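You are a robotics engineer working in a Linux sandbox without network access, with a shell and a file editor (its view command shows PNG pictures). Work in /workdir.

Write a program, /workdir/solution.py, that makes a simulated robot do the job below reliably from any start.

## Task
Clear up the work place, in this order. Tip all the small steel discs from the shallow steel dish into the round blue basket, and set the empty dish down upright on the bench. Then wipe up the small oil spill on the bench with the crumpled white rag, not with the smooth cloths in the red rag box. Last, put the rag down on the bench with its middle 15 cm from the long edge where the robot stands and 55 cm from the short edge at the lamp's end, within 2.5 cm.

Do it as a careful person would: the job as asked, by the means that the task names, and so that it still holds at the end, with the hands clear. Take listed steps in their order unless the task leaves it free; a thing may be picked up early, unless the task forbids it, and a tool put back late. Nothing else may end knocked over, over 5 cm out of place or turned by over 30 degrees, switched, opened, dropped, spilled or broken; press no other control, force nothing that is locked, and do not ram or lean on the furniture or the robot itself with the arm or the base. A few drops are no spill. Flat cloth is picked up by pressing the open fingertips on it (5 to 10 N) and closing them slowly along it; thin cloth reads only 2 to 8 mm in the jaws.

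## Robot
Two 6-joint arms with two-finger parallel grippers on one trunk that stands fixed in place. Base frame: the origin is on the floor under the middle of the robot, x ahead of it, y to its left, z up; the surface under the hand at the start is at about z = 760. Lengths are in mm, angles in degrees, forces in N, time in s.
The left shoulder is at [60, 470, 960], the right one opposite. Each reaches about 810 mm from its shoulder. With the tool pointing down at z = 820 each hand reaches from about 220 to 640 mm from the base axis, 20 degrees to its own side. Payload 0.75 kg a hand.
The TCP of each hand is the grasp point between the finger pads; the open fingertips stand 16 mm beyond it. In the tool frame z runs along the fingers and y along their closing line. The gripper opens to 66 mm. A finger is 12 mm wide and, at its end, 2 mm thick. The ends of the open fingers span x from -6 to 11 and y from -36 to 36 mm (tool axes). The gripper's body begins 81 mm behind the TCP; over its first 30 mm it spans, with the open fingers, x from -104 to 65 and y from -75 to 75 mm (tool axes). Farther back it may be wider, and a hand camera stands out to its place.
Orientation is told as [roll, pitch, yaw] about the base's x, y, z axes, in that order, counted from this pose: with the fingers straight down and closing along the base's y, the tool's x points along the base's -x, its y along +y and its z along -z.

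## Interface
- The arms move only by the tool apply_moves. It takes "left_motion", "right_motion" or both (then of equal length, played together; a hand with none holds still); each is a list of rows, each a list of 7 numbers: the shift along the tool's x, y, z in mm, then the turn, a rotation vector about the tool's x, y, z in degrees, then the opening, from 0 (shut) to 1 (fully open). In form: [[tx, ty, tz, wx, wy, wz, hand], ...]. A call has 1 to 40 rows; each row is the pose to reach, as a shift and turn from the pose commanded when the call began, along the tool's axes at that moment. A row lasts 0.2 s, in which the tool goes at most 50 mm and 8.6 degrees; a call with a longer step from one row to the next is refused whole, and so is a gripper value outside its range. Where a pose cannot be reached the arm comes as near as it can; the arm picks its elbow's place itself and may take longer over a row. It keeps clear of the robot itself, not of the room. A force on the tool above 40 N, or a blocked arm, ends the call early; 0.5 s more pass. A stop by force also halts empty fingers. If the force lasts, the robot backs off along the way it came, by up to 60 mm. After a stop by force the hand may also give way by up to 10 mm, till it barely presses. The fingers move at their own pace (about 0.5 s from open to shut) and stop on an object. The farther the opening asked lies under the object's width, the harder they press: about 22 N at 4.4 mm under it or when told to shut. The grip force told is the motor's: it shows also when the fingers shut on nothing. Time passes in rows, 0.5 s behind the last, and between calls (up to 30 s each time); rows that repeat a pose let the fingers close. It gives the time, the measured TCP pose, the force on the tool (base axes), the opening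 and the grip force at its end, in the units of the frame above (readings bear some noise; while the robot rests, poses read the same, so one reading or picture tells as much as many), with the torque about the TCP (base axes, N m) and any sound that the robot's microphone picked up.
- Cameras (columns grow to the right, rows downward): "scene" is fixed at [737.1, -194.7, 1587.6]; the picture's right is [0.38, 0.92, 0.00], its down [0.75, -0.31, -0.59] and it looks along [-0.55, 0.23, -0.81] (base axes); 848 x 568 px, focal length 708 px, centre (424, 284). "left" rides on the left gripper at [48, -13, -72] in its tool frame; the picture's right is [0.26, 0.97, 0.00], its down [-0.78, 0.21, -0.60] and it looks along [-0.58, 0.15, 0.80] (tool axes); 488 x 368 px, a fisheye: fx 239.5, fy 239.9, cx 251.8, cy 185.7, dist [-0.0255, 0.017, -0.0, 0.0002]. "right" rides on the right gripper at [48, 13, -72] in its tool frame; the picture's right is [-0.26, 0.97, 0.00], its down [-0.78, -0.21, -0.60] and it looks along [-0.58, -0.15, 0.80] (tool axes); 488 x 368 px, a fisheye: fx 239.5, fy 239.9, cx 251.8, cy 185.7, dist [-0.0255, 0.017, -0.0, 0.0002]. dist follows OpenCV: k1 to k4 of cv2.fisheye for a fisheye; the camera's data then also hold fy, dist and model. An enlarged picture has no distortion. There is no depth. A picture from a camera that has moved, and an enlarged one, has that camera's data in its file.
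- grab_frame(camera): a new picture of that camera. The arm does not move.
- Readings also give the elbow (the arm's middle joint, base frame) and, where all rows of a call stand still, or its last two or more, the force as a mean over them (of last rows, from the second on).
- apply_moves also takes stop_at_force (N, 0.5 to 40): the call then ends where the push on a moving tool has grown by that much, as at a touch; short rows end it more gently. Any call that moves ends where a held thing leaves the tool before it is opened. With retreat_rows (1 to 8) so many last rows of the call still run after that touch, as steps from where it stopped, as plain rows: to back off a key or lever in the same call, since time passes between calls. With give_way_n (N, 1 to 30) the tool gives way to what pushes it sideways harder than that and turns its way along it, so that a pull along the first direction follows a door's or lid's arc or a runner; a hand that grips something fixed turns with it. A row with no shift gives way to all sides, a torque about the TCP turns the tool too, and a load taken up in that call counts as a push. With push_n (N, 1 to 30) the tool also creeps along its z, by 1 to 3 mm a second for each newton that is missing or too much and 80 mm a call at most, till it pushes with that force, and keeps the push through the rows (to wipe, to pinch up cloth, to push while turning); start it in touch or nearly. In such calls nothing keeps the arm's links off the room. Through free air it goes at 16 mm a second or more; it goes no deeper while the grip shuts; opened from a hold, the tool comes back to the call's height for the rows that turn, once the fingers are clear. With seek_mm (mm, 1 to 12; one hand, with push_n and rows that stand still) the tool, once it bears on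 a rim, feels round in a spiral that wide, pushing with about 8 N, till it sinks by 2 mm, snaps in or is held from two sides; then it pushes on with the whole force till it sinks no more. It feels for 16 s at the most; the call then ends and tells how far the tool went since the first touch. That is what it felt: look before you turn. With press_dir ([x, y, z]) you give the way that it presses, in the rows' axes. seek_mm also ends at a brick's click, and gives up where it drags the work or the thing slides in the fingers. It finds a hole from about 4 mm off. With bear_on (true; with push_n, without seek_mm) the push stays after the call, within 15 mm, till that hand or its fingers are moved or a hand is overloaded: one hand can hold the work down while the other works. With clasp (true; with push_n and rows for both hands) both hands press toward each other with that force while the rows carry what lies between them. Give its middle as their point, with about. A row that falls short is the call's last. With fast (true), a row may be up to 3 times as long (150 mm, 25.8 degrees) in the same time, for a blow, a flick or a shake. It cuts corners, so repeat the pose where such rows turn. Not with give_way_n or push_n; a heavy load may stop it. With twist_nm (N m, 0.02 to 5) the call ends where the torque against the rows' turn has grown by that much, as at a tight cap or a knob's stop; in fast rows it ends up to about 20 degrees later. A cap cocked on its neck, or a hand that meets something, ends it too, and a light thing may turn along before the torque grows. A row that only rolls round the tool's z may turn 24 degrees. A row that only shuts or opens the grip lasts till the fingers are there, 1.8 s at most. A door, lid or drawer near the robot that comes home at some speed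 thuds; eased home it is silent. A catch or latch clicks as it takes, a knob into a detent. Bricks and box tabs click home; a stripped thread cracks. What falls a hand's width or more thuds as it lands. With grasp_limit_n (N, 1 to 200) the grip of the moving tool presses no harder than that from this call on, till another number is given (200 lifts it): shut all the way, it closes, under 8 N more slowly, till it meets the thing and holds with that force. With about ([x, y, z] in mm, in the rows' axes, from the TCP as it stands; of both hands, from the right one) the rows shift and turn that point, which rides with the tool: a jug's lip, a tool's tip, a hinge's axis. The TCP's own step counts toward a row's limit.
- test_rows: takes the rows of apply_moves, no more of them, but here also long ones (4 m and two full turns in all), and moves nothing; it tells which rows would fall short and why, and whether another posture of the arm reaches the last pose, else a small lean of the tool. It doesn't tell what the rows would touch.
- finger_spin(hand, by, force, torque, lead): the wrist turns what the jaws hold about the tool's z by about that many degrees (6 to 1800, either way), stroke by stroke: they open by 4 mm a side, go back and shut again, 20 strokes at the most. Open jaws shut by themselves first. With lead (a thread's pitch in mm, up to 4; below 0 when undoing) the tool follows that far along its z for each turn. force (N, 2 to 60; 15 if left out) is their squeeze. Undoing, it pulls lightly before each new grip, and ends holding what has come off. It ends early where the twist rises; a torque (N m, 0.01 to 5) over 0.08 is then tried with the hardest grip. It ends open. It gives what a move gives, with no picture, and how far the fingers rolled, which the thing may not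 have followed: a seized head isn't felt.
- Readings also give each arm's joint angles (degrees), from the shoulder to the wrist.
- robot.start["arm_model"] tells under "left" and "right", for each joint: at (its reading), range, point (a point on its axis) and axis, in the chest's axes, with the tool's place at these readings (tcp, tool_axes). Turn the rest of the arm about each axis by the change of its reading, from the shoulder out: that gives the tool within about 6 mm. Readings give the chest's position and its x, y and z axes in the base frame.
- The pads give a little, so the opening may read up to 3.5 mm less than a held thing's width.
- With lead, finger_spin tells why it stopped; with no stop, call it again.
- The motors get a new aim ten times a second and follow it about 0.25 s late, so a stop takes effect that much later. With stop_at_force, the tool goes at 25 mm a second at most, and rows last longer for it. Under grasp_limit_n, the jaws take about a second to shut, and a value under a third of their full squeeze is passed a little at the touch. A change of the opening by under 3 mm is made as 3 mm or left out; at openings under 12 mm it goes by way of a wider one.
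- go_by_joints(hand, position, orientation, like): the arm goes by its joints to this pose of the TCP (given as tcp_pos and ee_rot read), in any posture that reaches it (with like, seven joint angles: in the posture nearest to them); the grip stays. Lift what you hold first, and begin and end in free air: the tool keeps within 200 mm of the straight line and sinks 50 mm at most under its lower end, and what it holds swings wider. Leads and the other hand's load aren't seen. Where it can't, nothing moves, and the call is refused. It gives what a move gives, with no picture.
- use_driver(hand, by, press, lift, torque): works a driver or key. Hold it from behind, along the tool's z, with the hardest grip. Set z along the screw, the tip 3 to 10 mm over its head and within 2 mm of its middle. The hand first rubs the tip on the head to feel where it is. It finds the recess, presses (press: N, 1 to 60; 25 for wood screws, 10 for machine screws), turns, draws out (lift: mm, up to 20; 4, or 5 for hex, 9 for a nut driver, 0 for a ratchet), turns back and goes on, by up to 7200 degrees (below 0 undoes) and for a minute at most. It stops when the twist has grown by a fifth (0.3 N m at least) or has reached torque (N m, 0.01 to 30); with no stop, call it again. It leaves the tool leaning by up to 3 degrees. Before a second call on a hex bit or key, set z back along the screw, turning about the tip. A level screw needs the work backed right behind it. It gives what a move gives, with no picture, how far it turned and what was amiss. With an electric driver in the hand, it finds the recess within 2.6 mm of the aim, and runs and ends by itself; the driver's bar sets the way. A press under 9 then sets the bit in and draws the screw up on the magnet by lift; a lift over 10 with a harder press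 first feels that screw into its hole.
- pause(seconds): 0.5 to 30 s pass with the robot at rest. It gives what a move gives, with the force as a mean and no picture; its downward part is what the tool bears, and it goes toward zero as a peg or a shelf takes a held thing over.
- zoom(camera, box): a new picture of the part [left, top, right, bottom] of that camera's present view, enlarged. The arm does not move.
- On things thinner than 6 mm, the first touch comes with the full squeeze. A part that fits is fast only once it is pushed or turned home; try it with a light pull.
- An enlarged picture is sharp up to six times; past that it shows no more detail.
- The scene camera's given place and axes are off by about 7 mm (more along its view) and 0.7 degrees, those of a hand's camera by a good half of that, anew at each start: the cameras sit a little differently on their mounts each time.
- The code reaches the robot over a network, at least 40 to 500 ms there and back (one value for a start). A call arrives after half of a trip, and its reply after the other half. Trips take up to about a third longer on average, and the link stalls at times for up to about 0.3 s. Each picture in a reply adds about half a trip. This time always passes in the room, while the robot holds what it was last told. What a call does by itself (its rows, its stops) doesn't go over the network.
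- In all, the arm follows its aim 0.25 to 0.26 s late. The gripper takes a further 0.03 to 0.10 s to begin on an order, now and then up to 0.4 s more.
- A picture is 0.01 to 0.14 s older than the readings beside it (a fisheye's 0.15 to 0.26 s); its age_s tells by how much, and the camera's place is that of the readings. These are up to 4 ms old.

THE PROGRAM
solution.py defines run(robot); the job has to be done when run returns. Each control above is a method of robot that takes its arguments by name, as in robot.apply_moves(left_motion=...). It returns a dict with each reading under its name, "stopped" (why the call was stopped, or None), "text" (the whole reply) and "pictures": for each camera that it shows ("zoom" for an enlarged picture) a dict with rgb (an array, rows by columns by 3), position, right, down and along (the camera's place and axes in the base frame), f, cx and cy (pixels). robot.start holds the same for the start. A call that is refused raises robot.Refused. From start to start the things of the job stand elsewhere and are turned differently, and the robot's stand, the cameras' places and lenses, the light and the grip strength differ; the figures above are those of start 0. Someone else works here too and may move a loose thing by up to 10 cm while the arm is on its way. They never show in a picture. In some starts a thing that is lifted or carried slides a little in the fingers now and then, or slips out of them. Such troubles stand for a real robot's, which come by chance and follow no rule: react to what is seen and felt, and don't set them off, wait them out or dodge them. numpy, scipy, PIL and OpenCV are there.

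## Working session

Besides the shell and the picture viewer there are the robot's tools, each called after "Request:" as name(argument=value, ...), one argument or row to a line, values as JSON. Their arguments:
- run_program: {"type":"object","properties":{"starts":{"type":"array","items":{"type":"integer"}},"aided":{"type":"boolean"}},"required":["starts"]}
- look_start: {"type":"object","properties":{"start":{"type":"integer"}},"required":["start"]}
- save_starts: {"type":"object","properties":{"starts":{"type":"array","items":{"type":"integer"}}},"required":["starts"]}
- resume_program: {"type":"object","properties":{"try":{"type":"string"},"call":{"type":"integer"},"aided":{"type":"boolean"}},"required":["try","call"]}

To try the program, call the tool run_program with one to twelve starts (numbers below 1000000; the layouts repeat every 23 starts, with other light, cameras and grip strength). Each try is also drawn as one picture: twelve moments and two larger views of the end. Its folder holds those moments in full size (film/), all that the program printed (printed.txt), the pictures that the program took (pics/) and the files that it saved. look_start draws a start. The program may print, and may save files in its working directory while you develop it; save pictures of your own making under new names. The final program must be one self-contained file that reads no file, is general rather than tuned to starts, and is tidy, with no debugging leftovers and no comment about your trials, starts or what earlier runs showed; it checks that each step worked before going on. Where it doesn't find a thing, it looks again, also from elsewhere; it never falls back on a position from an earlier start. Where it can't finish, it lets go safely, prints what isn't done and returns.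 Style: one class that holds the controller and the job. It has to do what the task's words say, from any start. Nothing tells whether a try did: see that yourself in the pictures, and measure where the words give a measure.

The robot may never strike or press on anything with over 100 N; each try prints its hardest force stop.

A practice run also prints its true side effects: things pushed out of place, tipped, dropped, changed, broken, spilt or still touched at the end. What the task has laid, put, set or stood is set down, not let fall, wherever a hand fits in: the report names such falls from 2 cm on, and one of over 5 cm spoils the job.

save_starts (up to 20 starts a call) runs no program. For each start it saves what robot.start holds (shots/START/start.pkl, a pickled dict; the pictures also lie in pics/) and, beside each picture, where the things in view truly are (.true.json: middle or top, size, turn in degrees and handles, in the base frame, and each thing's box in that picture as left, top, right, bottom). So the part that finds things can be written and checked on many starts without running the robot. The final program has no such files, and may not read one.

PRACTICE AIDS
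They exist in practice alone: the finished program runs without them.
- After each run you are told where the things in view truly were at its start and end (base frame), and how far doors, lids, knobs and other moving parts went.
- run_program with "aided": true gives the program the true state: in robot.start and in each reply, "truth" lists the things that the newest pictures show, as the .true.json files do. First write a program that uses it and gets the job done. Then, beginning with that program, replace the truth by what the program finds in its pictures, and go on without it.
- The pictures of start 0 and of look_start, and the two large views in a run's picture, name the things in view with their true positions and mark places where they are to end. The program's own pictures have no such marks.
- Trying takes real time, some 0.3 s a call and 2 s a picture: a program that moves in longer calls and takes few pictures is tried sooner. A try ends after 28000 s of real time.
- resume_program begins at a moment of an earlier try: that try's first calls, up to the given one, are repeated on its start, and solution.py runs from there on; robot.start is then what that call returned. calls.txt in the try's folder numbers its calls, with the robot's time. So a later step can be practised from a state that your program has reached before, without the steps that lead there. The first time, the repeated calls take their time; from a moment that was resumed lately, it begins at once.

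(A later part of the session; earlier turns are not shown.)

Request:
run_program(
  starts=[4624,4625,4626,4627,4628,4629,4630,4631,4632,4633,4634,4635],
  aided=false,
)

```text
start 4624: the program ran to its end; ended at 248 s after 123 calls; force stops 0; side effects: none; picture: runs/040_start4624/film.png
truly, at the start (base frame, mm): steel sample dish middle [273.0, 178.0, 772.0], turned -14.0 degrees; blue basket middle [445.0, 40.0, 793.0], turned -90.0 degrees; sample disc middle [285.0, 175.0, 765.0], turned 83.0 degrees; sample disc middle [270.0, 190.0, 765.0], turned 83.0 degrees; sample disc middle [265.0, 169.0, 765.0], turned 48.0 degrees; sample disc middle [305.0, 170.0, 765.0], turned 20.0 degrees; sample disc middle [299.0, 198.0, 765.0], turned -7.0 degrees; sample disc middle [274.0, 211.0, 765.0], turned 32.0 degrees; sample disc middle [248.0, 199.0, 765.0], turned 35.0 degrees; sample disc middle [241.0, 171.0, 765.0], turned -8.0 degrees; sample disc middle [258.0, 149.0, 765.0], turned -8.0 degrees; sample disc middle [287.0, 148.0, 765.0], turned 106.0 degrees; green bench top top [635.0, -650.0, 760.0], turned -90.0 degrees; white rag middle [313.0, -197.0, 768.0], its own corners [[227.0, -219.0, 760.0], [349.0, -282.0, 760.0], [387.0, -168.0, 764.0], [282.0, -105.0, 760.0]], 76% lying open; dimmer dial middle [557.0, 136.0, 797.0], turned to 0.0 degrees (shut 0.0, open 270.0); lamp dimmer middle [582.0, 244.0, 794.0], turned -4.0 degrees
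truly, at the end (base frame, mm): steel sample dish middle [415.0, 433.0, 772.0], turned -21.0 degrees; blue basket middle [445.0, 40.0, 793.0], turned -90.0 degrees; sample disc middle [473.0, 59.0, 768.0], turned -27.0 degrees; sample disc middle [476.0, 55.0, 766.0], turned -170.0 degrees; sample disc middle [479.0, 52.0, 765.0], turned 70.0 degrees; sample disc middle [437.0, 70.0, 766.0], turned 93.0 degrees; sample disc middle [431.0, 70.0, 765.0], turned 36.0 degrees; sample disc middle [455.0, 79.0, 768.0], turned 100.0 degrees; sample disc middle [453.0, 38.0, 766.0], turned 58.0 degrees; sample disc middle [458.0, 27.0, 766.0], turned 177.0 degrees; sample disc middle [457.0, 72.0, 768.0], turned -59.0 degrees; sample disc middle [458.0, 47.0, 765.0], turned 172.0 degrees; white rag middle [345.0, 271.0, 768.0], its own corners [[371.0, 254.0, 762.0], [383.0, 252.0, 765.0], [357.0, 295.0, 760.0], [305.0, 280.0, 763.0]], 31% lying open; steel disc middle [316.0, -377.0, 764.0], turned -13.0 degrees; steel disc middle [320.0, -369.0, 761.0], turned -67.0 degrees; steel disc middle [336.0, -377.0, 764.0], turned 27.0 degrees
truly, parts that move: dimmer dial turns from 0 (shut) to 270 (open) degrees: 0 at the start, 0 to 0 on the way, 0 at the end

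start 4625: the program ran to its end; ended at 274 s after 133 calls; force stops 0; side effects: none; picture: runs/040_start4625/film.png
truly, at the start (base frame, mm): steel sample dish middle [268.0, 134.0, 772.0], turned 108.0 degrees; blue basket middle [445.0, 40.0, 793.0], turned -90.0 degrees; sample disc middle [264.0, 146.0, 765.0], turned -155.0 degrees; sample disc middle [260.0, 125.0, 765.0], turned -155.0 degrees; sample disc middle [280.0, 131.0, 765.0], turned 170.0 degrees; sample disc middle [258.0, 165.0, 765.0], turned 142.0 degrees; sample disc middle [237.0, 145.0, 765.0], turned 115.0 degrees; sample disc middle [240.0, 117.0, 765.0], turned 154.0 degrees; sample disc middle [264.0, 102.0, 765.0], turned 157.0 degrees; sample disc middle [291.0, 110.0, 765.0], turned 114.0 degrees; sample disc middle [300.0, 137.0, 765.0], turned 114.0 degrees; sample disc middle [286.0, 161.0, 765.0], turned -132.0 degrees; green bench top top [635.0, -650.0, 760.0], turned -90.0 degrees; white rag middle [313.0, -197.0, 768.0], its own corners [[227.0, -219.0, 760.0], [348.0, -282.0, 760.0], [387.0, -169.0, 764.0], [282.0, -105.0, 760.0]], 76% lying open; dimmer dial middle [557.0, 136.0, 797.0], turned to 0.0 degrees (shut 0.0, open 270.0); lamp dimmer middle [582.0, 244.0, 794.0], turned -5.0 degrees
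truly, at the end (base frame, mm): steel sample dish middle [416.0, 433.0, 772.0], turned 106.0 degrees; blue basket middle [445.0, 40.0, 793.0], turned -90.0 degrees; sample disc middle [470.0, 65.0, 766.0], turned -70.0 degrees; sample disc middle [489.0, 43.0, 770.0], turned -100.0 degrees; sample disc middle [451.0, 73.0, 768.0], turned 163.0 degrees; sample disc middle [482.0, 16.0, 770.0], turned -102.0 degrees; sample disc middle [473.0, 32.0, 766.0], turned -121.0 degrees; sample disc middle [470.0, 48.0, 766.0], turned -43.0 degrees; sample disc middle [453.0, 55.0, 769.0], turned 4.0 degrees; sample disc middle [446.0, 69.0, 766.0], turned 76.0 degrees; sample disc middle [427.0, 68.0, 765.0], turned -107.0 degrees; white rag middle [346.0, 269.0, 769.0], its own corners [[356.0, 248.0, 764.0], [387.0, 263.0, 760.0], [328.0, 290.0, 760.0], [303.0, 273.0, 760.0]], 32% lying open; steel disc middle [316.0, -377.0, 764.0], turned -13.0 degrees; steel disc middle [336.0, -377.0, 764.0], turned 27.0 degrees; steel disc middle [320.0, -369.0, 761.0], turned -67.0 degrees; steel disc middle [313.0, -390.0, 763.0], turned -11.0 degrees
truly, parts that move: dimmer dial turns from 0 (shut) to 270 (open) degrees: 0 at the start, 0 to 0 on the way, 0 at the end

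start 4626: the program ran to its end; ended at 250 s after 123 calls; force stops 0; side effects: none; picture: runs/040_start4626/film.png
truly, at the start (base frame, mm): steel sample dish middle [261.0, 132.0, 772.0], turned 130.0 degrees; blue basket middle [445.0, 40.0, 793.0], turned -90.0 degrees; sample disc middle [253.0, 141.0, 765.0], turned -133.0 degrees; sample disc middle [257.0, 120.0, 765.0], turned -133.0 degrees; sample disc middle [273.0, 134.0, 765.0], turned -168.0 degrees; sample disc middle [240.0, 157.0, 765.0], turned 165.0 degrees; sample disc middle [228.0, 131.0, 765.0], turned 137.0 degrees; sample disc middle [242.0, 106.0, 765.0], turned 176.0 degrees; sample disc middle [269.0, 100.0, 765.0], turned 180.0 degrees; sample disc middle [291.0, 119.0, 765.0], turned 136.0 degrees; sample disc middle [290.0, 147.0, 765.0], turned 136.0 degrees; sample disc middle [267.0, 164.0, 765.0], turned -110.0 degrees; white rag middle [313.0, -197.0, 768.0], its own corners [[227.0, -219.0, 760.0], [348.0, -282.0, 760.0], [387.0, -169.0, 764.0], [282.0, -105.0, 760.0]], 76% lying open; dimmer dial middle [557.0, 136.0, 797.0], turned to 0.0 degrees (shut 0.0, open 270.0); steel disc middle [346.0, -364.0, 761.0], turned -9.0 degrees; steel disc middle [320.0, -369.0, 761.0], turned -67.0 degrees
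truly, at the end (base frame, mm): steel sample dish middle [420.0, 427.0, 772.0], turned 126.0 degrees; blue basket middle [445.0, 40.0, 793.0], turned -90.0 degrees; sample disc middle [478.0, 37.0, 766.0], turned 108.0 degrees; sample disc middle [479.0, 47.0, 765.0], turned -37.0 degrees; sample disc middle [447.0, 60.0, 765.0], turned -97.0 degrees; sample disc middle [473.0, 59.0, 766.0], turned -47.0 degrees; sample disc middle [440.0, 44.0, 767.0], turned -8.0 degrees; sample disc middle [450.0, 34.0, 765.0], turned -41.0 degrees; sample disc middle [445.0, 54.0, 767.0], turned 125.0 degrees; sample disc middle [424.0, 25.0, 765.0], turned -108.0 degrees; sample disc middle [424.0, 57.0, 765.0], turned -82.0 degrees; sample disc middle [441.0, 78.0, 767.0], turned 67.0 degrees; white rag middle [340.0, 273.0, 768.0], its own corners [[338.0, 236.0, 766.0], [363.0, 254.0, 760.0], [335.0, 304.0, 760.0], [298.0, 273.0, 762.0]], 29% lying open; steel disc middle [316.0, -377.0, 764.0], turned -13.0 degrees; steel disc middle [336.0, -377.0, 764.0], turned 27.0 degrees; steel disc middle [320.0, -369.0, 761.0], turned -67.0 degrees
truly, parts that move: dimmer dial turns from 0 (shut) to 270 (open) degrees: 0 at the start, 0 to 0 on the way, 0 at the end

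start 4627: the program ran to its end; ended at 314 s after 132 calls; force stops 0; side effects: none; picture: runs/040_start4627/film.png
truly, at the start (base frame, mm): steel sample dish middle [308.0, 223.0, 772.0], turned 52.0 degrees; blue basket middle [445.0, 40.0, 793.0], turned -90.0 degrees; sample disc middle [316.0, 233.0, 765.0], turned 149.0 degrees; sample disc middle [296.0, 225.0, 765.0], turned 149.0 degrees; sample disc middle [313.0, 212.0, 765.0], turned 114.0 degrees; sample disc middle [328.0, 249.0, 765.0], turned 86.0 degrees; sample disc middle [300.0, 255.0, 765.0], turned 59.0 degrees; sample disc middle [279.0, 237.0, 765.0], turned 98.0 degrees; sample disc middle [279.0, 208.0, 765.0], turned 101.0 degrees; sample disc middle [301.0, 191.0, 765.0], turned 58.0 degrees; sample disc middle [329.0, 198.0, 765.0], turned 58.0 degrees; sample disc middle [341.0, 223.0, 765.0], turned 172.0 degrees; white rag middle [313.0, -197.0, 768.0], its own corners [[227.0, -219.0, 760.0], [348.0, -282.0, 760.0], [387.0, -169.0, 764.0], [282.0, -105.0, 760.0]], 76% lying open; dimmer dial middle [557.0, 136.0, 797.0], turned to 0.0 degrees (shut 0.0, open 270.0); lamp dimmer middle [582.0, 244.0, 794.0], turned -5.0 degrees; passed disc middle [450.0, -310.0, 770.0], turned -61.0 degrees
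truly, at the end (base frame, mm): steel sample dish middle [415.0, 436.0, 772.0], turned 44.0 degrees; blue basket middle [445.0, 40.0, 793.0], turned -90.0 degrees; sample disc middle [478.0, 50.0, 765.0], turned -135.0 degrees; sample disc middle [471.0, 65.0, 770.0], turned -98.0 degrees; sample disc middle [440.0, 51.0, 766.0], turned 67.0 degrees; sample disc middle [448.0, 73.0, 766.0], turned -140.0 degrees; sample disc middle [471.0, 53.0, 768.0], turned 50.0 degrees; sample disc middle [461.0, 17.0, 765.0], turned -73.0 degrees; sample disc middle [467.0, 53.0, 766.0], turned 32.0 degrees; sample disc middle [462.0, 59.0, 768.0], turned -162.0 degrees; sample disc middle [431.0, 54.0, 765.0], turned 104.0 degrees; white rag middle [346.0, 266.0, 771.0], its own corners [[343.0, 234.0, 760.0], [386.0, 249.0, 764.0], [336.0, 280.0, 762.0], [321.0, 290.0, 760.0]], 29% lying open; steel disc middle [316.0, -377.0, 764.0], turned -13.0 degrees; steel disc middle [336.0, -377.0, 764.0], turned 27.0 degrees; steel disc middle [320.0, -369.0, 761.0], turned -67.0 degrees; steel disc middle [313.0, -390.0, 763.0], turned -11.0 degrees
truly, parts that move: dimmer dial turns from 0 (shut) to 270 (open) degrees: 0 at the start, 0 to 0 on the way, 0 at the end

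start 4628: the program ran to its end; ended at 259 s after 122 calls; force stops 0; side effects: none; picture: runs/040_start4628/film.png
truly, at the start (base frame, mm): steel sample dish middle [319.0, 213.0, 772.0], turned 59.0 degrees; blue basket middle [445.0, 40.0, 793.0], turned -90.0 degrees; sample disc middle [325.0, 223.0, 765.0], turned 155.0 degrees; sample disc middle [307.0, 213.0, 765.0], turned 156.0 degrees; sample disc middle [325.0, 202.0, 765.0], turned 121.0 degrees; sample disc middle [336.0, 241.0, 765.0], turned 93.0 degrees; sample disc middle [308.0, 244.0, 765.0], turned 65.0 degrees; sample disc middle [288.0, 223.0, 765.0], turned 105.0 degrees; sample disc middle [292.0, 195.0, 765.0], turned 108.0 degrees; sample disc middle [316.0, 181.0, 765.0], turned 64.0 degrees; sample disc middle [342.0, 190.0, 765.0], turned 65.0 degrees; sample disc middle [351.0, 217.0, 765.0], turned 179.0 degrees; white rag middle [313.0, -197.0, 768.0], its own corners [[227.0, -219.0, 760.0], [349.0, -282.0, 760.0], [387.0, -168.0, 764.0], [282.0, -105.0, 760.0]], 76% lying open; dimmer dial middle [557.0, 136.0, 797.0], turned to 0.0 degrees (shut 0.0, open 270.0); lamp dimmer middle [582.0, 244.0, 794.0], turned -4.0 degrees; small red box middle [594.0, -72.0, 798.0], turned -98.0 degrees
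truly, at the end (base frame, mm): steel sample dish middle [419.0, 436.0, 772.0], turned 54.0 degrees; blue basket middle [445.0, 40.0, 793.0], turned -90.0 degrees; sample disc middle [485.0, 37.0, 769.0], turned 25.0 degrees; sample disc middle [474.0, 59.0, 765.0], turned -50.0 degrees; sample disc middle [470.0, 65.0, 769.0], turned 11.0 degrees; sample disc middle [470.0, 50.0, 770.0], turned -175.0 degrees; sample disc middle [462.0, 52.0, 769.0], turned 87.0 degrees; sample disc middle [476.0, 31.0, 765.0], turned -153.0 degrees; sample disc middle [456.0, 50.0, 766.0], turned 151.0 degrees; sample disc middle [437.0, 56.0, 765.0], turned -161.0 degrees; sample disc middle [418.0, 62.0, 766.0], turned -124.0 degrees; white rag middle [345.0, 275.0, 773.0], its own corners [[374.0, 221.0, 760.0], [368.0, 260.0, 765.0], [317.0, 304.0, 768.0], [323.0, 287.0, 760.0]], 24% lying open; steel disc middle [316.0, -377.0, 764.0], turned -13.0 degrees; steel disc middle [320.0, -369.0, 761.0], turned -67.0 degrees; steel disc middle [336.0, -377.0, 764.0], turned 27.0 degrees; steel disc middle [313.0, -390.0, 763.0], turned -11.0 degrees
truly, parts that move: dimmer dial turns from 0 (shut) to 270 (open) degrees: 0 at the start, 0 to 0 on the way, 0 at the end

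start 4629: the program ran to its end; ended at 274 s after 123 calls; force stops 0; side effects: none; picture: runs/040_start4629/film.png
truly, at the start (base frame, mm): steel sample dish middle [364.0, 205.0, 772.0], turned -81.0 degrees; blue basket middle [445.0, 40.0, 793.0], turned -90.0 degrees; sample disc middle [366.0, 193.0, 765.0], turned 16.0 degrees; sample disc middle [374.0, 213.0, 765.0], turned 16.0 degrees; sample disc middle [353.0, 209.0, 765.0], turned -19.0 degrees; sample disc middle [369.0, 173.0, 765.0], turned -47.0 degrees; sample disc middle [392.0, 189.0, 765.0], turned -74.0 degrees; sample disc middle [394.0, 217.0, 765.0], turned -35.0 degrees; sample disc middle [373.0, 236.0, 765.0], turned -32.0 degrees; sample disc middle [345.0, 232.0, 765.0], turned -75.0 degrees; sample disc middle [332.0, 207.0, 765.0], turned -75.0 degrees; sample disc middle [342.0, 181.0, 765.0], turned 39.0 degrees; green bench top top [635.0, -650.0, 760.0], turned -90.0 degrees; white rag middle [313.0, -197.0, 768.0], its own corners [[227.0, -219.0, 760.0], [348.0, -282.0, 760.0], [387.0, -169.0, 764.0], [282.0, -105.0, 760.0]], 76% lying open; dimmer dial middle [557.0, 136.0, 797.0], turned to 0.0 degrees (shut 0.0, open 270.0); small red box middle [594.0, -72.0, 798.0], turned -98.0 degrees
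truly, at the end (base frame, mm): steel sample dish middle [420.0, 434.0, 772.0], turned -74.0 degrees; blue basket middle [445.0, 40.0, 793.0], turned -90.0 degrees; sample disc middle [479.0, 53.0, 766.0], turned -69.0 degrees; sample disc middle [466.0, 68.0, 765.0], turned 127.0 degrees; sample disc middle [454.0, 52.0, 767.0], turned 19.0 degrees; sample disc middle [441.0, 42.0, 765.0], turned 173.0 degrees; sample disc middle [444.0, 51.0, 767.0], turned -157.0 degrees; sample disc middle [452.0, 72.0, 766.0], turned 102.0 degrees; sample disc middle [460.0, 48.0, 768.0], turned 40.0 degrees; sample disc middle [476.0, 22.0, 768.0], turned 16.0 degrees; sample disc middle [463.0, 19.0, 766.0], turned 112.0 degrees; sample disc middle [465.0, 35.0, 765.0], turned -162.0 degrees; white rag middle [347.0, 276.0, 769.0], its own corners [[349.0, 288.0, 760.0], [367.0, 233.0, 760.0], [379.0, 290.0, 760.0], [326.0, 289.0, 762.0]], 26% lying open; steel disc middle [316.0, -377.0, 764.0], turned -13.0 degrees; steel disc middle [320.0, -369.0, 761.0], turned -67.0 degrees; steel disc middle [336.0, -377.0, 764.0], turned 27.0 degrees
truly, parts that move: dimmer dial turns from 0 (shut) to 270 (open) degrees: 0 at the start, 0 to 0 on the way, 0 at the end; lamp head turns from 0 (shut) to 45 (open) degrees: -0 at the start, -0 to -0 on the way, -0 at the end

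start 4630: the program ran to its end; ended at 605 s after 332 calls; force stops 0; side effects: magnifier was pushed out of place; picture: runs/040_start4630/film.png
truly, at the start (base frame, mm): steel sample dish middle [265.0, 200.0, 772.0], turned 116.0 degrees; blue basket middle [445.0, 40.0, 793.0], turned -90.0 degrees; sample disc middle [260.0, 211.0, 765.0], turned -147.0 degrees; sample disc middle [258.0, 190.0, 765.0], turned -147.0 degrees; sample disc middle [277.0, 199.0, 765.0], turned 178.0 degrees; sample disc middle [250.0, 229.0, 765.0], turned 151.0 degrees; sample disc middle [233.0, 207.0, 765.0], turned 123.0 degrees; sample disc middle [240.0, 179.0, 765.0], turned 162.0 degrees; sample disc middle [265.0, 167.0, 765.0], turned 165.0 degrees; sample disc middle [291.0, 180.0, 765.0], turned 122.0 degrees; sample disc middle [297.0, 208.0, 765.0], turned 122.0 degrees; sample disc middle [279.0, 230.0, 765.0], turned -124.0 degrees; green bench top top [635.0, -650.0, 760.0], turned -90.0 degrees; white rag middle [313.0, -197.0, 768.0], its own corners [[227.0, -219.0, 760.0], [349.0, -282.0, 760.0], [387.0, -168.0, 764.0], [282.0, -105.0, 760.0]], 76% lying open; lamp dimmer middle [582.0, 244.0, 794.0], turned -4.0 degrees; dimmer dial middle [557.0, 136.0, 797.0], turned to 0.0 degrees (shut 0.0, open 270.0)
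truly, at the end (base frame, mm): steel sample dish middle [423.0, 426.0, 772.0], turned 109.0 degrees; blue basket middle [446.0, 39.0, 793.0], turned -90.0 degrees; sample disc middle [464.0, 67.0, 767.0], turned 25.0 degrees; sample disc middle [467.0, 44.0, 765.0], turned -141.0 degrees; sample disc middle [458.0, 74.0, 767.0], turned 37.0 degrees; sample disc middle [438.0, 70.0, 767.0], turned -177.0 degrees; sample disc middle [442.0, 37.0, 766.0], turned 155.0 degrees; sample disc middle [467.0, 64.0, 768.0], turned -147.0 degrees; sample disc middle [486.0, 38.0, 768.0], turned 6.0 degrees; sample disc middle [452.0, 31.0, 765.0], turned 144.0 degrees; sample disc middle [439.0, 53.0, 766.0], turned -143.0 degrees; sample disc middle [431.0, 61.0, 766.0], turned -73.0 degrees; white rag middle [353.0, 273.0, 771.0], its own corners [[364.0, 223.0, 767.0], [371.0, 229.0, 764.0], [366.0, 294.0, 760.0], [311.0, 270.0, 760.0]], 25% lying open; steel disc middle [316.0, -377.0, 764.0], turned -13.0 degrees; steel disc middle [336.0, -377.0, 764.0], turned 27.0 degrees; steel disc middle [320.0, -369.0, 761.0], turned -67.0 degrees
truly, parts that move: dimmer dial turns from 0 (shut) to 270 (open) degrees: 0 at the start, 0 to 0 on the way, 0 at the end

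start 4631: the program ran to its end; ended at 263 s after 122 calls; force stops 0; side effects: none; picture: runs/040_start4631/film.png
truly, at the start (base frame, mm): steel sample dish middle [286.0, 165.0, 772.0], turned 83.0 degrees; blue basket middle [445.0, 40.0, 793.0], turned -90.0 degrees; sample disc middle [287.0, 177.0, 765.0], turned 180.0 degrees; sample disc middle [275.0, 160.0, 765.0], turned -180.0 degrees; sample disc middle [296.0, 158.0, 765.0], turned 145.0 degrees; sample disc middle [290.0, 197.0, 765.0], turned 117.0 degrees; sample disc middle [263.0, 188.0, 765.0], turned 90.0 degrees; sample disc middle [254.0, 162.0, 765.0], turned 129.0 degrees; sample disc middle [268.0, 137.0, 765.0], turned 132.0 degrees; sample disc middle [297.0, 134.0, 765.0], turned 89.0 degrees; sample disc middle [317.0, 154.0, 765.0], turned 89.0 degrees; sample disc middle [314.0, 182.0, 765.0], turned -157.0 degrees; green bench top top [635.0, -650.0, 760.0], turned -90.0 degrees; white rag middle [313.0, -197.0, 768.0], its own corners [[227.0, -219.0, 760.0], [348.0, -282.0, 760.0], [387.0, -169.0, 764.0], [282.0, -105.0, 760.0]], 76% lying open; dimmer dial middle [557.0, 136.0, 797.0], turned to 0.0 degrees (shut 0.0, open 270.0); passed disc middle [450.0, -310.0, 770.0], turned -61.0 degrees
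truly, at the end (base frame, mm): steel sample dish middle [416.0, 423.0, 772.0], turned 74.0 degrees; blue basket middle [445.0, 40.0, 793.0], turned -90.0 degrees; sample disc middle [474.0, 56.0, 766.0], turned -37.0 degrees; sample disc middle [463.0, 33.0, 766.0], turned -29.0 degrees; sample disc middle [454.0, 55.0, 766.0], turned -11.0 degrees; sample disc middle [447.0, 62.0, 767.0], turned -64.0 degrees; sample disc middle [479.0, 23.0, 767.0], turned 50.0 degrees; sample disc middle [455.0, 37.0, 768.0], turned -154.0 degrees; sample disc middle [475.0, 46.0, 765.0], turned -38.0 degrees; sample disc middle [449.0, 44.0, 765.0], turned -118.0 degrees; sample disc middle [431.0, 43.0, 766.0], turned -165.0 degrees; sample disc middle [459.0, 73.0, 767.0], turned 160.0 degrees; white rag middle [351.0, 270.0, 770.0], its own corners [[355.0, 236.0, 760.0], [376.0, 238.0, 760.0], [351.0, 287.0, 760.0], [315.0, 283.0, 760.0]], 26% lying open; steel disc middle [316.0, -377.0, 764.0], turned -13.0 degrees; steel disc middle [336.0, -377.0, 764.0], turned 27.0 degrees; steel disc middle [320.0, -369.0, 761.0], turned -67.0 degrees
truly, parts that move: dimmer dial turns from 0 (shut) to 270 (open) degrees: 0 at the start, 0 to 0 on the way, 0 at the end

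start 4632: the program ran to its end; ended at 245 s after 126 calls; force stops 0; side effects: none; picture: runs/040_start4632/film.png
truly, at the start (base frame, mm): steel sample dish middle [374.0, 263.0, 772.0], turned -146.0 degrees; blue basket middle [495.0, 90.0, 793.0], turned -90.0 degrees; sample disc middle [364.0, 256.0, 765.0], turned -50.0 degrees; sample disc middle [385.0, 258.0, 765.0], turned -49.0 degrees; sample disc middle [373.0, 275.0, 765.0], turned -84.0 degrees; sample disc middle [347.0, 245.0, 765.0], turned -112.0 degrees; sample disc middle [371.0, 230.0, 765.0], turned -140.0 degrees; sample disc middle [398.0, 241.0, 765.0], turned -100.0 degrees; sample disc middle [406.0, 267.0, 765.0], turned -97.0 degrees; sample disc middle [391.0, 291.0, 765.0], turned -141.0 degrees; sample disc middle [362.0, 293.0, 765.0], turned -140.0 degrees; sample disc middle [343.0, 273.0, 765.0], turned -26.0 degrees; green bench top top [685.0, -600.0, 760.0], turned -90.0 degrees; white rag middle [363.0, -147.0, 768.0], its own corners [[277.0, -169.0, 760.0], [399.0, -232.0, 760.0], [437.0, -118.0, 764.0], [332.0, -55.0, 760.0]], 76% lying open; steel disc middle [370.0, -319.0, 761.0], turned -67.0 degrees; steel disc middle [367.0, -327.0, 764.0], turned -14.0 degrees
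truly, at the end (base frame, mm): steel sample dish middle [467.0, 483.0, 772.0], turned -140.0 degrees; blue basket middle [495.0, 90.0, 793.0], turned -90.0 degrees; sample disc middle [503.0, 123.0, 766.0], turned 13.0 degrees; sample disc middle [519.0, 102.0, 767.0], turned -18.0 degrees; sample disc middle [516.0, 65.0, 765.0], turned -121.0 degrees; sample disc middle [480.0, 101.0, 766.0], turned -57.0 degrees; sample disc middle [502.0, 107.0, 765.0], turned 5.0 degrees; sample disc middle [482.0, 116.0, 765.0], turned -126.0 degrees; sample disc middle [494.0, 108.0, 768.0], turned -60.0 degrees; sample disc middle [510.0, 121.0, 767.0], turned -73.0 degrees; green bench top top [685.0, -600.0, 760.0], turned -90.0 degrees; white rag middle [388.0, 324.0, 768.0], its own corners [[355.0, 290.0, 760.0], [408.0, 279.0, 767.0], [387.0, 321.0, 762.0], [373.0, 349.0, 764.0]], 24% lying open; steel disc middle [345.0, -351.0, 763.0], turned -57.0 degrees; steel disc middle [343.0, -365.0, 761.0], turned -53.0 degrees; steel disc middle [353.0, -334.0, 761.0], turned -59.0 degrees; steel disc middle [349.0, -374.0, 763.0], turned -39.0 degrees
truly, parts that move: dimmer dial turns from 0 (shut) to 270 (open) degrees: 0 at the start, 0 to 0 on the way, 0 at the end

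start 4633: the program ran to its end; ended at 264 s after 122 calls; force stops 0; side effects: none; picture: runs/040_start4633/film.png
truly, at the start (base frame, mm): steel sample dish middle [304.0, 212.0, 772.0], turned -176.0 degrees; blue basket middle [445.0, 40.0, 793.0], turned -90.0 degrees; sample disc middle [292.0, 211.0, 765.0], turned -79.0 degrees; sample disc middle [311.0, 202.0, 765.0], turned -79.0 degrees; sample disc middle [309.0, 223.0, 765.0], turned -114.0 degrees; sample disc middle [272.0, 209.0, 765.0], turned -141.0 degrees; sample disc middle [286.0, 185.0, 765.0], turned -169.0 degrees; sample disc middle [314.0, 181.0, 765.0], turned -130.0 degrees; sample disc middle [334.0, 200.0, 765.0], turned -127.0 degrees; sample disc middle [332.0, 228.0, 765.0], turned -170.0 degrees; sample disc middle [309.0, 244.0, 765.0], turned -170.0 degrees; sample disc middle [282.0, 236.0, 765.0], turned -56.0 degrees; white rag middle [313.0, -197.0, 768.0], its own corners [[227.0, -219.0, 760.0], [348.0, -282.0, 760.0], [387.0, -169.0, 764.0], [282.0, -105.0, 760.0]], 76% lying open; dimmer dial middle [557.0, 136.0, 797.0], turned to 0.0 degrees (shut 0.0, open 270.0); lamp dimmer middle [582.0, 244.0, 794.0], turned -5.0 degrees; passed disc middle [450.0, -310.0, 770.0], turned -61.0 degrees
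truly, at the end (base frame, mm): steel sample dish middle [417.0, 437.0, 772.0], turned 179.0 degrees; blue basket middle [445.0, 40.0, 793.0], turned -90.0 degrees; sample disc middle [482.0, 42.0, 767.0], turned 134.0 degrees; sample disc middle [457.0, 68.0, 767.0], turned -168.0 degrees; sample disc middle [482.0, 36.0, 768.0], turned 135.0 degrees; sample disc middle [462.0, 34.0, 765.0], turned 176.0 degrees; sample disc middle [456.0, 47.0, 767.0], turned -67.0 degrees; sample disc middle [452.0, 67.0, 768.0], turned -33.0 degrees; sample disc middle [431.0, 55.0, 765.0], turned -54.0 degrees; sample disc middle [435.0, 51.0, 766.0], turned 6.0 degrees; sample disc middle [469.0, 57.0, 766.0], turned 57.0 degrees; white rag middle [351.0, 272.0, 770.0], its own corners [[367.0, 236.0, 760.0], [366.0, 250.0, 760.0], [377.0, 276.0, 772.0], [316.0, 305.0, 763.0]], 24% lying open; steel disc middle [316.0, -377.0, 764.0], turned -13.0 degrees; steel disc middle [336.0, -377.0, 764.0], turned 27.0 degrees; steel disc middle [320.0, -369.0, 761.0], turned -67.0 degrees; steel disc middle [313.0, -390.0, 763.0], turned -11.0 degrees
truly, parts that move: dimmer dial turns from 0 (shut) to 270 (open) degrees: 0 at the start, 0 to 0 on the way, 0 at the end

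start 4634: the program ran to its end; ended at 235 s after 122 calls; force stops 0; side effects: none; picture: runs/040_start4634/film.png
truly, at the start (base frame, mm): steel sample dish middle [275.0, 154.0, 772.0], turned -166.0 degrees; blue basket middle [445.0, 40.0, 793.0], turned -90.0 degrees; sample disc middle [263.0, 151.0, 765.0], turned -69.0 degrees; sample disc middle [284.0, 145.0, 765.0], turned -69.0 degrees; sample disc middle [278.0, 166.0, 765.0], turned -104.0 degrees; sample disc middle [243.0, 146.0, 765.0], turned -131.0 degrees; sample disc middle [262.0, 124.0, 765.0], turned -159.0 degrees; sample disc middle [290.0, 125.0, 765.0], turned -120.0 degrees; sample disc middle [307.0, 148.0, 765.0], turned -116.0 degrees; sample disc middle [300.0, 175.0, 765.0], turned -160.0 degrees; sample disc middle [274.0, 187.0, 765.0], turned -160.0 degrees; sample disc middle [249.0, 174.0, 765.0], turned -46.0 degrees; green bench top top [635.0, -650.0, 760.0], turned -90.0 degrees; white rag middle [313.0, -197.0, 768.0], its own corners [[227.0, -219.0, 760.0], [348.0, -282.0, 760.0], [387.0, -169.0, 764.0], [282.0, -105.0, 760.0]], 76% lying open; dimmer dial middle [557.0, 136.0, 797.0], turned to 0.0 degrees (shut 0.0, open 270.0); lamp dimmer middle [582.0, 244.0, 794.0], turned -5.0 degrees
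truly, at the end (base frame, mm): steel sample dish middle [415.0, 430.0, 772.0], turned -177.0 degrees; blue basket middle [445.0, 40.0, 793.0], turned -90.0 degrees; sample disc middle [476.0, 56.0, 766.0], turned -94.0 degrees; sample disc middle [468.0, 59.0, 765.0], turned 42.0 degrees; sample disc middle [467.0, 71.0, 768.0], turned -24.0 degrees; sample disc middle [460.0, 19.0, 765.0], turned -29.0 degrees; sample disc middle [456.0, 40.0, 767.0], turned 73.0 degrees; sample disc middle [439.0, 26.0, 765.0], turned 136.0 degrees; sample disc middle [459.0, 50.0, 768.0], turned -21.0 degrees; sample disc middle [439.0, 55.0, 765.0], turned -7.0 degrees; sample disc middle [453.0, 70.0, 767.0], turned 47.0 degrees; sample disc middle [473.0, 42.0, 767.0], turned 2.0 degrees; white rag middle [347.0, 270.0, 769.0], its own corners [[361.0, 241.0, 760.0], [376.0, 250.0, 762.0], [354.0, 294.0, 760.0], [309.0, 286.0, 765.0]], 29% lying open; steel disc middle [316.0, -377.0, 764.0], turned -13.0 degrees; steel disc middle [320.0, -369.0, 761.0], turned -67.0 degrees; steel disc middle [336.0, -377.0, 764.0], turned 27.0 degrees
truly, parts that move: dimmer dial turns from 0 (shut) to 270 (open) degrees: 0 at the start, 0 to 0 on the way, 0 at the end

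start 4635: the program ran to its end; ended at 316 s after 155 calls; force stops 0; side effects: none; picture: runs/040_start4635/film.png
truly, at the start (base frame, mm): steel sample dish middle [388.0, 129.0, 772.0], turned 178.0 degrees; blue basket middle [545.0, 40.0, 793.0], turned -90.0 degrees; sample disc middle [376.0, 129.0, 765.0], turned -85.0 degrees; sample disc middle [394.0, 118.0, 765.0], turned -85.0 degrees; sample disc middle [394.0, 139.0, 765.0], turned -120.0 degrees; sample disc middle [355.0, 130.0, 765.0], turned -147.0 degrees; sample disc middle [367.0, 104.0, 765.0], turned -175.0 degrees; sample disc middle [394.0, 97.0, 765.0], turned -136.0 degrees; sample disc middle [417.0, 114.0, 765.0], turned -133.0 degrees; sample disc middle [418.0, 142.0, 765.0], turned -176.0 degrees; sample disc middle [396.0, 161.0, 765.0], turned -176.0 degrees; sample disc middle [368.0, 155.0, 765.0], turned -62.0 degrees; green bench top top [735.0, -650.0, 760.0], turned -90.0 degrees; white rag middle [413.0, -197.0, 768.0], its own corners [[327.0, -219.0, 760.0], [449.0, -282.0, 760.0], [487.0, -168.0, 764.0], [382.0, -105.0, 760.0]], 76% lying open
truly, at the end (base frame, mm): steel sample dish middle [519.0, 427.0, 772.0], turned 167.0 degrees; blue basket middle [545.0, 40.0, 793.0], turned -90.0 degrees; sample disc middle [565.0, 83.0, 772.0], turned -32.0 degrees; sample disc middle [554.0, 70.0, 766.0], turned -174.0 degrees; sample disc middle [563.0, 37.0, 765.0], turned 108.0 degrees; sample disc middle [569.0, 65.0, 766.0], turned 23.0 degrees; sample disc middle [549.0, 34.0, 766.0], turned 17.0 degrees; sample disc middle [530.0, 59.0, 766.0], turned -26.0 degrees; sample disc middle [547.0, 74.0, 768.0], turned -46.0 degrees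; sample disc middle [564.0, 63.0, 769.0], turned -4.0 degrees; sample disc middle [552.0, 54.0, 767.0], turned -114.0 degrees; green bench top top [735.0, -650.0, 760.0], turned -90.0 degrees; white rag middle [440.0, 268.0, 768.0], its own corners [[409.0, 245.0, 760.0], [462.0, 246.0, 763.0], [442.0, 266.0, 763.0], [413.0, 289.0, 760.0]], 31% lying open; steel disc middle [395.0, -401.0, 763.0], turned -57.0 degrees; steel disc middle [403.0, -384.0, 761.0], turned -59.0 degrees; steel disc middle [416.0, -377.0, 764.0], turned -13.0 degrees
truly, parts that move: dimmer dial turns from 0 (shut) to 270 (open) degrees: 0 at the start, 0 to 0 on the way, 0 at the end; lamp head turns from 0 (shut) to 45 (open) degrees: 1.1 at the start, 1.1 to 1.1 on the way, 1.1 at the end
```

View /workdir/runs/040_start4630/film.png

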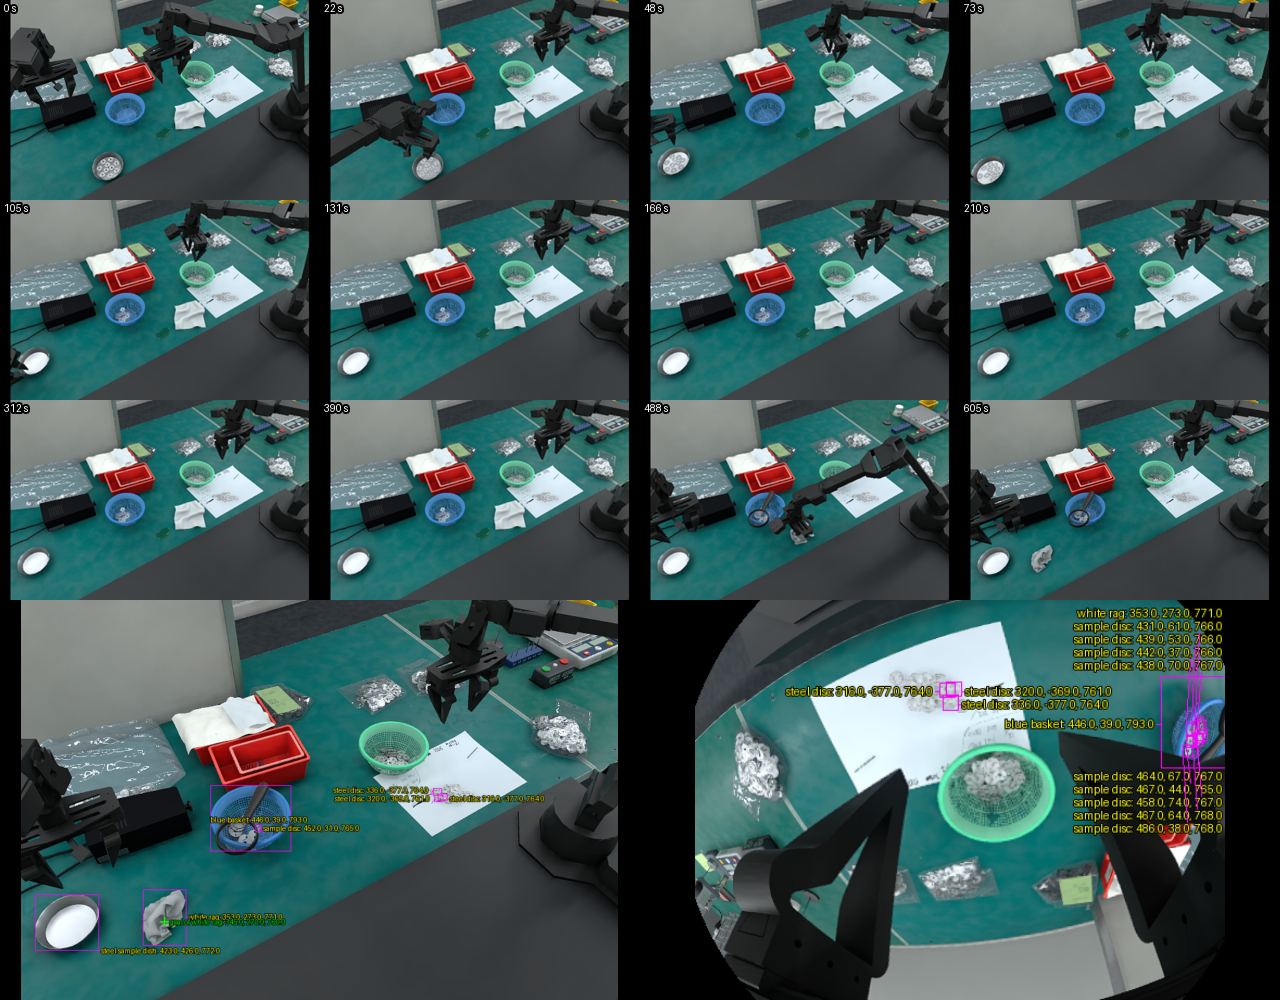

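```bash
cd /workdir; cat runs/040_start4630/printed.txt; awk '{printf "%s:%s:%s  ", $1,$2,substr($4,1,5)} NR%10==0{print ""}' runs/040_start4630/calls.txt; echo; ls runs/040_start4630/pics | grep png | tr '\n' ' '; ls dev
```

```text
1:2.6:go_by  2:4.0:go_by  3:5.0:pause  4:5.1:grab_  5:6.8:go_by  6:7.9:pause  7:7.9:grab_  8:9.5:go_by  9:10.5:pause  10:10.6:grab_  
11:12.2:go_by  12:13.3:pause  13:13.3:grab_  14:14.9:go_by  15:16.6:go_by  16:17.6:pause  17:17.6:grab_  18:19.8:go_by  19:21.1:go_by  20:22.1:pause  
21:22.1:grab_  22:23.8:go_by  23:25.6:apply  24:26.6:pause  25:26.7:grab_  26:28.4:apply  27:29.6:apply  28:31.3:apply  29:33.0:apply  30:36.1:apply  
31:37.9:apply  32:40.3:apply  33:42.6:apply  34:43.8:apply  35:45.2:go_by  36:46.2:pause  37:46.3:grab_  38:48.2:go_by  39:49.3:pause  40:49.3:grab_  
41:51.0:go_by  42:52.8:apply  43:53.8:pause  44:53.9:grab_  45:55.6:apply  46:56.9:apply  47:58.7:apply  48:60.5:apply  49:63.0:apply  50:63.8:apply  
51:65.1:apply  52:66.5:go_by  53:67.5:pause  54:67.6:grab_  55:68.6:go_by  56:69.6:pause  57:69.7:grab_  58:71.4:go_by  59:73.2:apply  60:74.2:pause  
61:74.2:grab_  62:76.0:apply  63:77.3:apply  64:79.1:apply  65:81.1:apply  66:87.7:apply  67:87.7:grab_  68:91.8:apply  69:98.8:apply  70:100.5:apply  
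71:102.2:apply  72:104.6:apply  73:106.9:apply  74:108.1:apply  75:109.4:go_by  76:110.4:pause  77:110.5:grab_  78:112.4:go_by  79:113.3:go_by  80:114.4:pause  
81:114.4:grab_  82:115.6:go_by  83:116.6:pause  84:116.7:grab_  85:117.7:go_by  86:119.3:go_by  87:120.7:apply  88:121.7:pause  89:121.8:grab_  90:124.6:apply  
91:126.3:apply  92:129.7:apply  93:131.2:apply  94:132.2:apply  95:133.5:apply  96:134.3:go_by  97:135.1:go_by  98:136.4:apply  99:137.5:pause  100:137.5:grab_  
101:140.7:apply  102:142.5:apply  103:145.8:apply  104:147.4:apply  105:148.3:apply  106:149.7:apply  107:150.4:go_by  108:151.3:go_by  109:152.7:apply  110:153.7:pause  
111:153.8:grab_  112:157.2:apply  113:158.9:apply  114:162.5:apply  115:164.0:apply  116:165.0:apply  117:166.3:apply  118:167.1:go_by  119:168.2:go_by  120:169.5:apply  
121:170.6:pause  122:170.6:grab_  123:174.2:apply  124:176.0:apply  125:181.5:apply  126:183.1:apply  127:184.0:apply  128:185.3:apply  129:186.1:go_by  130:187.0:go_by  
131:188.4:apply  132:189.4:pause  133:189.5:grab_  134:192.9:apply  135:194.6:apply  136:198.9:apply  137:200.5:apply  138:201.4:apply  139:202.8:apply  140:203.5:go_by  
141:204.5:go_by  142:205.8:apply  143:206.9:pause  144:206.9:grab_  145:210.3:apply  146:212.0:apply  147:219.8:apply  148:221.3:apply  149:222.3:apply  150:223.6:apply  
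151:224.4:go_by  152:225.4:go_by  153:226.7:apply  154:227.8:pause  155:227.8:grab_  156:231.4:apply  157:233.1:apply  158:255.7:apply  159:257.2:apply  160:258.2:apply  
161:259.5:apply  162:260.3:go_by  163:261.2:go_by  164:262.6:apply  165:263.6:pause  166:263.6:grab_  167:267.2:apply  168:269.0:apply  169:294.7:apply  170:296.3:apply  
171:297.2:apply  172:298.6:apply  173:299.3:go_by  174:300.2:go_by  175:301.6:apply  176:302.6:pause  177:302.7:grab_  178:305.8:apply  179:307.5:apply  180:311.7:apply  
181:313.2:apply  182:314.2:apply  183:315.9:apply  184:316.7:go_by  185:317.5:go_by  186:318.8:apply  187:319.9:pause  188:319.9:grab_  189:323.3:apply  190:325.0:apply  
191:328.6:apply  192:330.1:apply  193:331.1:apply  194:332.4:apply  195:333.2:go_by  196:334.1:go_by  197:335.4:apply  198:336.4:pause  199:336.5:grab_  200:340.5:apply  
201:342.2:apply  202:347.8:apply  203:349.3:apply  204:350.3:apply  205:351.6:apply  206:352.4:go_by  207:353.3:go_by  208:354.7:apply  209:355.7:pause  210:355.8:grab_  
211:359.1:apply  212:360.8:apply  213:364.4:apply  214:365.9:apply  215:366.8:apply  216:368.2:apply  217:368.9:go_by  218:369.8:go_by  219:371.1:apply  220:372.1:pause  
221:372.2:grab_  222:375.6:apply  223:377.4:apply  224:390.3:apply  225:391.9:apply  226:392.8:apply  227:401.8:apply  228:403.6:apply  229:405.3:apply  230:407.1:apply  
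231:409.6:apply  232:411.0:apply  233:412.1:apply  234:412.9:go_by  235:414.9:go_by  236:416.0:pause  237:416.0:grab_  238:417.2:go_by  239:418.3:pause  240:418.3:grab_  
241:420.4:go_by  242:421.5:pause  243:421.5:grab_  244:422.6:go_by  245:423.6:go_by  246:424.9:apply  247:426.0:pause  248:426.0:grab_  249:427.0:go_by  250:427.9:apply  
251:429.3:go_by  252:430.6:apply  253:431.7:pause  254:431.7:grab_  255:432.8:apply  256:434.6:go_by  257:435.6:pause  258:435.6:grab_  259:436.7:go_by  260:438.1:go_by  
261:439.4:apply  262:440.4:pause  263:440.5:grab_  264:441.7:apply  265:443.3:go_by  266:444.9:go_by  267:445.9:pause  268:445.9:grab_  269:447.6:go_by  270:448.6:pause  
271:448.7:grab_  272:450.4:go_by  273:451.4:pause  274:451.4:grab_  275:453.4:apply  276:454.5:pause  277:454.5:grab_  278:456.2:apply  279:458.0:apply  280:463.9:apply  
281:465.9:apply  282:468.9:apply  283:470.6:apply  284:479.2:apply  285:487.8:apply  286:490.9:apply  287:492.4:apply  288:494.4:apply  289:496.2:apply  290:504.8:apply  
291:513.3:apply  292:516.4:apply  293:518.0:apply  294:521.7:apply  295:522.8:pause  296:522.8:grab_  297:523.0:zoom  298:527.8:apply  299:529.5:apply  300:538.1:apply  
301:546.6:apply  302:549.8:apply  303:551.3:apply  304:555.1:apply  305:556.1:pause  306:556.2:grab_  307:556.4:zoom  308:559.3:apply  309:561.2:apply  310:563.2:apply  
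311:564.7:apply  312:566.5:go_by  313:568.0:go_by  314:569.0:pause  315:569.1:grab_  316:571.1:apply  317:572.1:pause  318:572.2:grab_  319:574.0:apply  320:575.7:apply  
321:584.2:apply  322:586.2:apply  323:589.2:apply  324:591.3:apply  325:598.1:apply  326:599.6:apply  327:600.4:go_by  328:601.4:go_by  329:602.5:pause  330:602.5:grab_  
331:604.1:go_by  332:604.9:go_by  
000_left.png 000_right.png 000_scene.png 005_left.png 008_left.png 012_left.png 015_left.png 020_right.png 025_left.png 029_left.png 044_left.png 048_right.png 053_left.png 065_left.png 068_right.png 073_left.png 081_right.png 094_left.png 098_left.png 102_left.png 107_left.png 120_left.png 133_left.png 146_left.png 159_left.png 171_left.png 184_left.png 196_left.png 208_left.png 220_left.png 232_left.png 244_left.png 256_left.png 274_left.png 277_left.png 280_left.png 285_left.png 291_left.png 296_left.png 301_left.png 306_right.png 309_right.png 312_right.png 315_right.png 337_right.png 338_zoom.png 348_right.png 349_zoom.png 357_left.png 360_left.png 373_left.png an2.py
camerr.py
core.py
core_018.py
core_022.py
core_023.py
core_033.py
core_039.py
core_040.py
core_v1.py
d2308.py
drops.py
ev.py
ev2.py
exp1.py
exp2.py
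exp3.py
fing.py
geo.py
grid.py
h.png
hold.py
hold2.py
jm.py
kin.py
lib0.py
m0.png
m12.png
m18.png
m6.png
mk.sh
moved.py
peek.py
pose.py
ragfit.pkl
ragfit.py
ragfit2.py
ragfit3.py
rapid.py
replay.py
sheet.py
summ.py
t.png
t_42.py
t_b.py
t_col.py
t_core.py
t_d.py
t_hold.py
t_in.py
t_n.py
t_o2.py
t_oil.py
t_p4.py
t_p5.py
t_pour.py
t_pour2.py
t_pour3.py
t_r2.py
t_r3.py
t_r4.py
t_rag.py
t_s.py
t_same.py
t_sp.py
t_v.py
t_w.py
tex.py
tips.py
wrap.py
```

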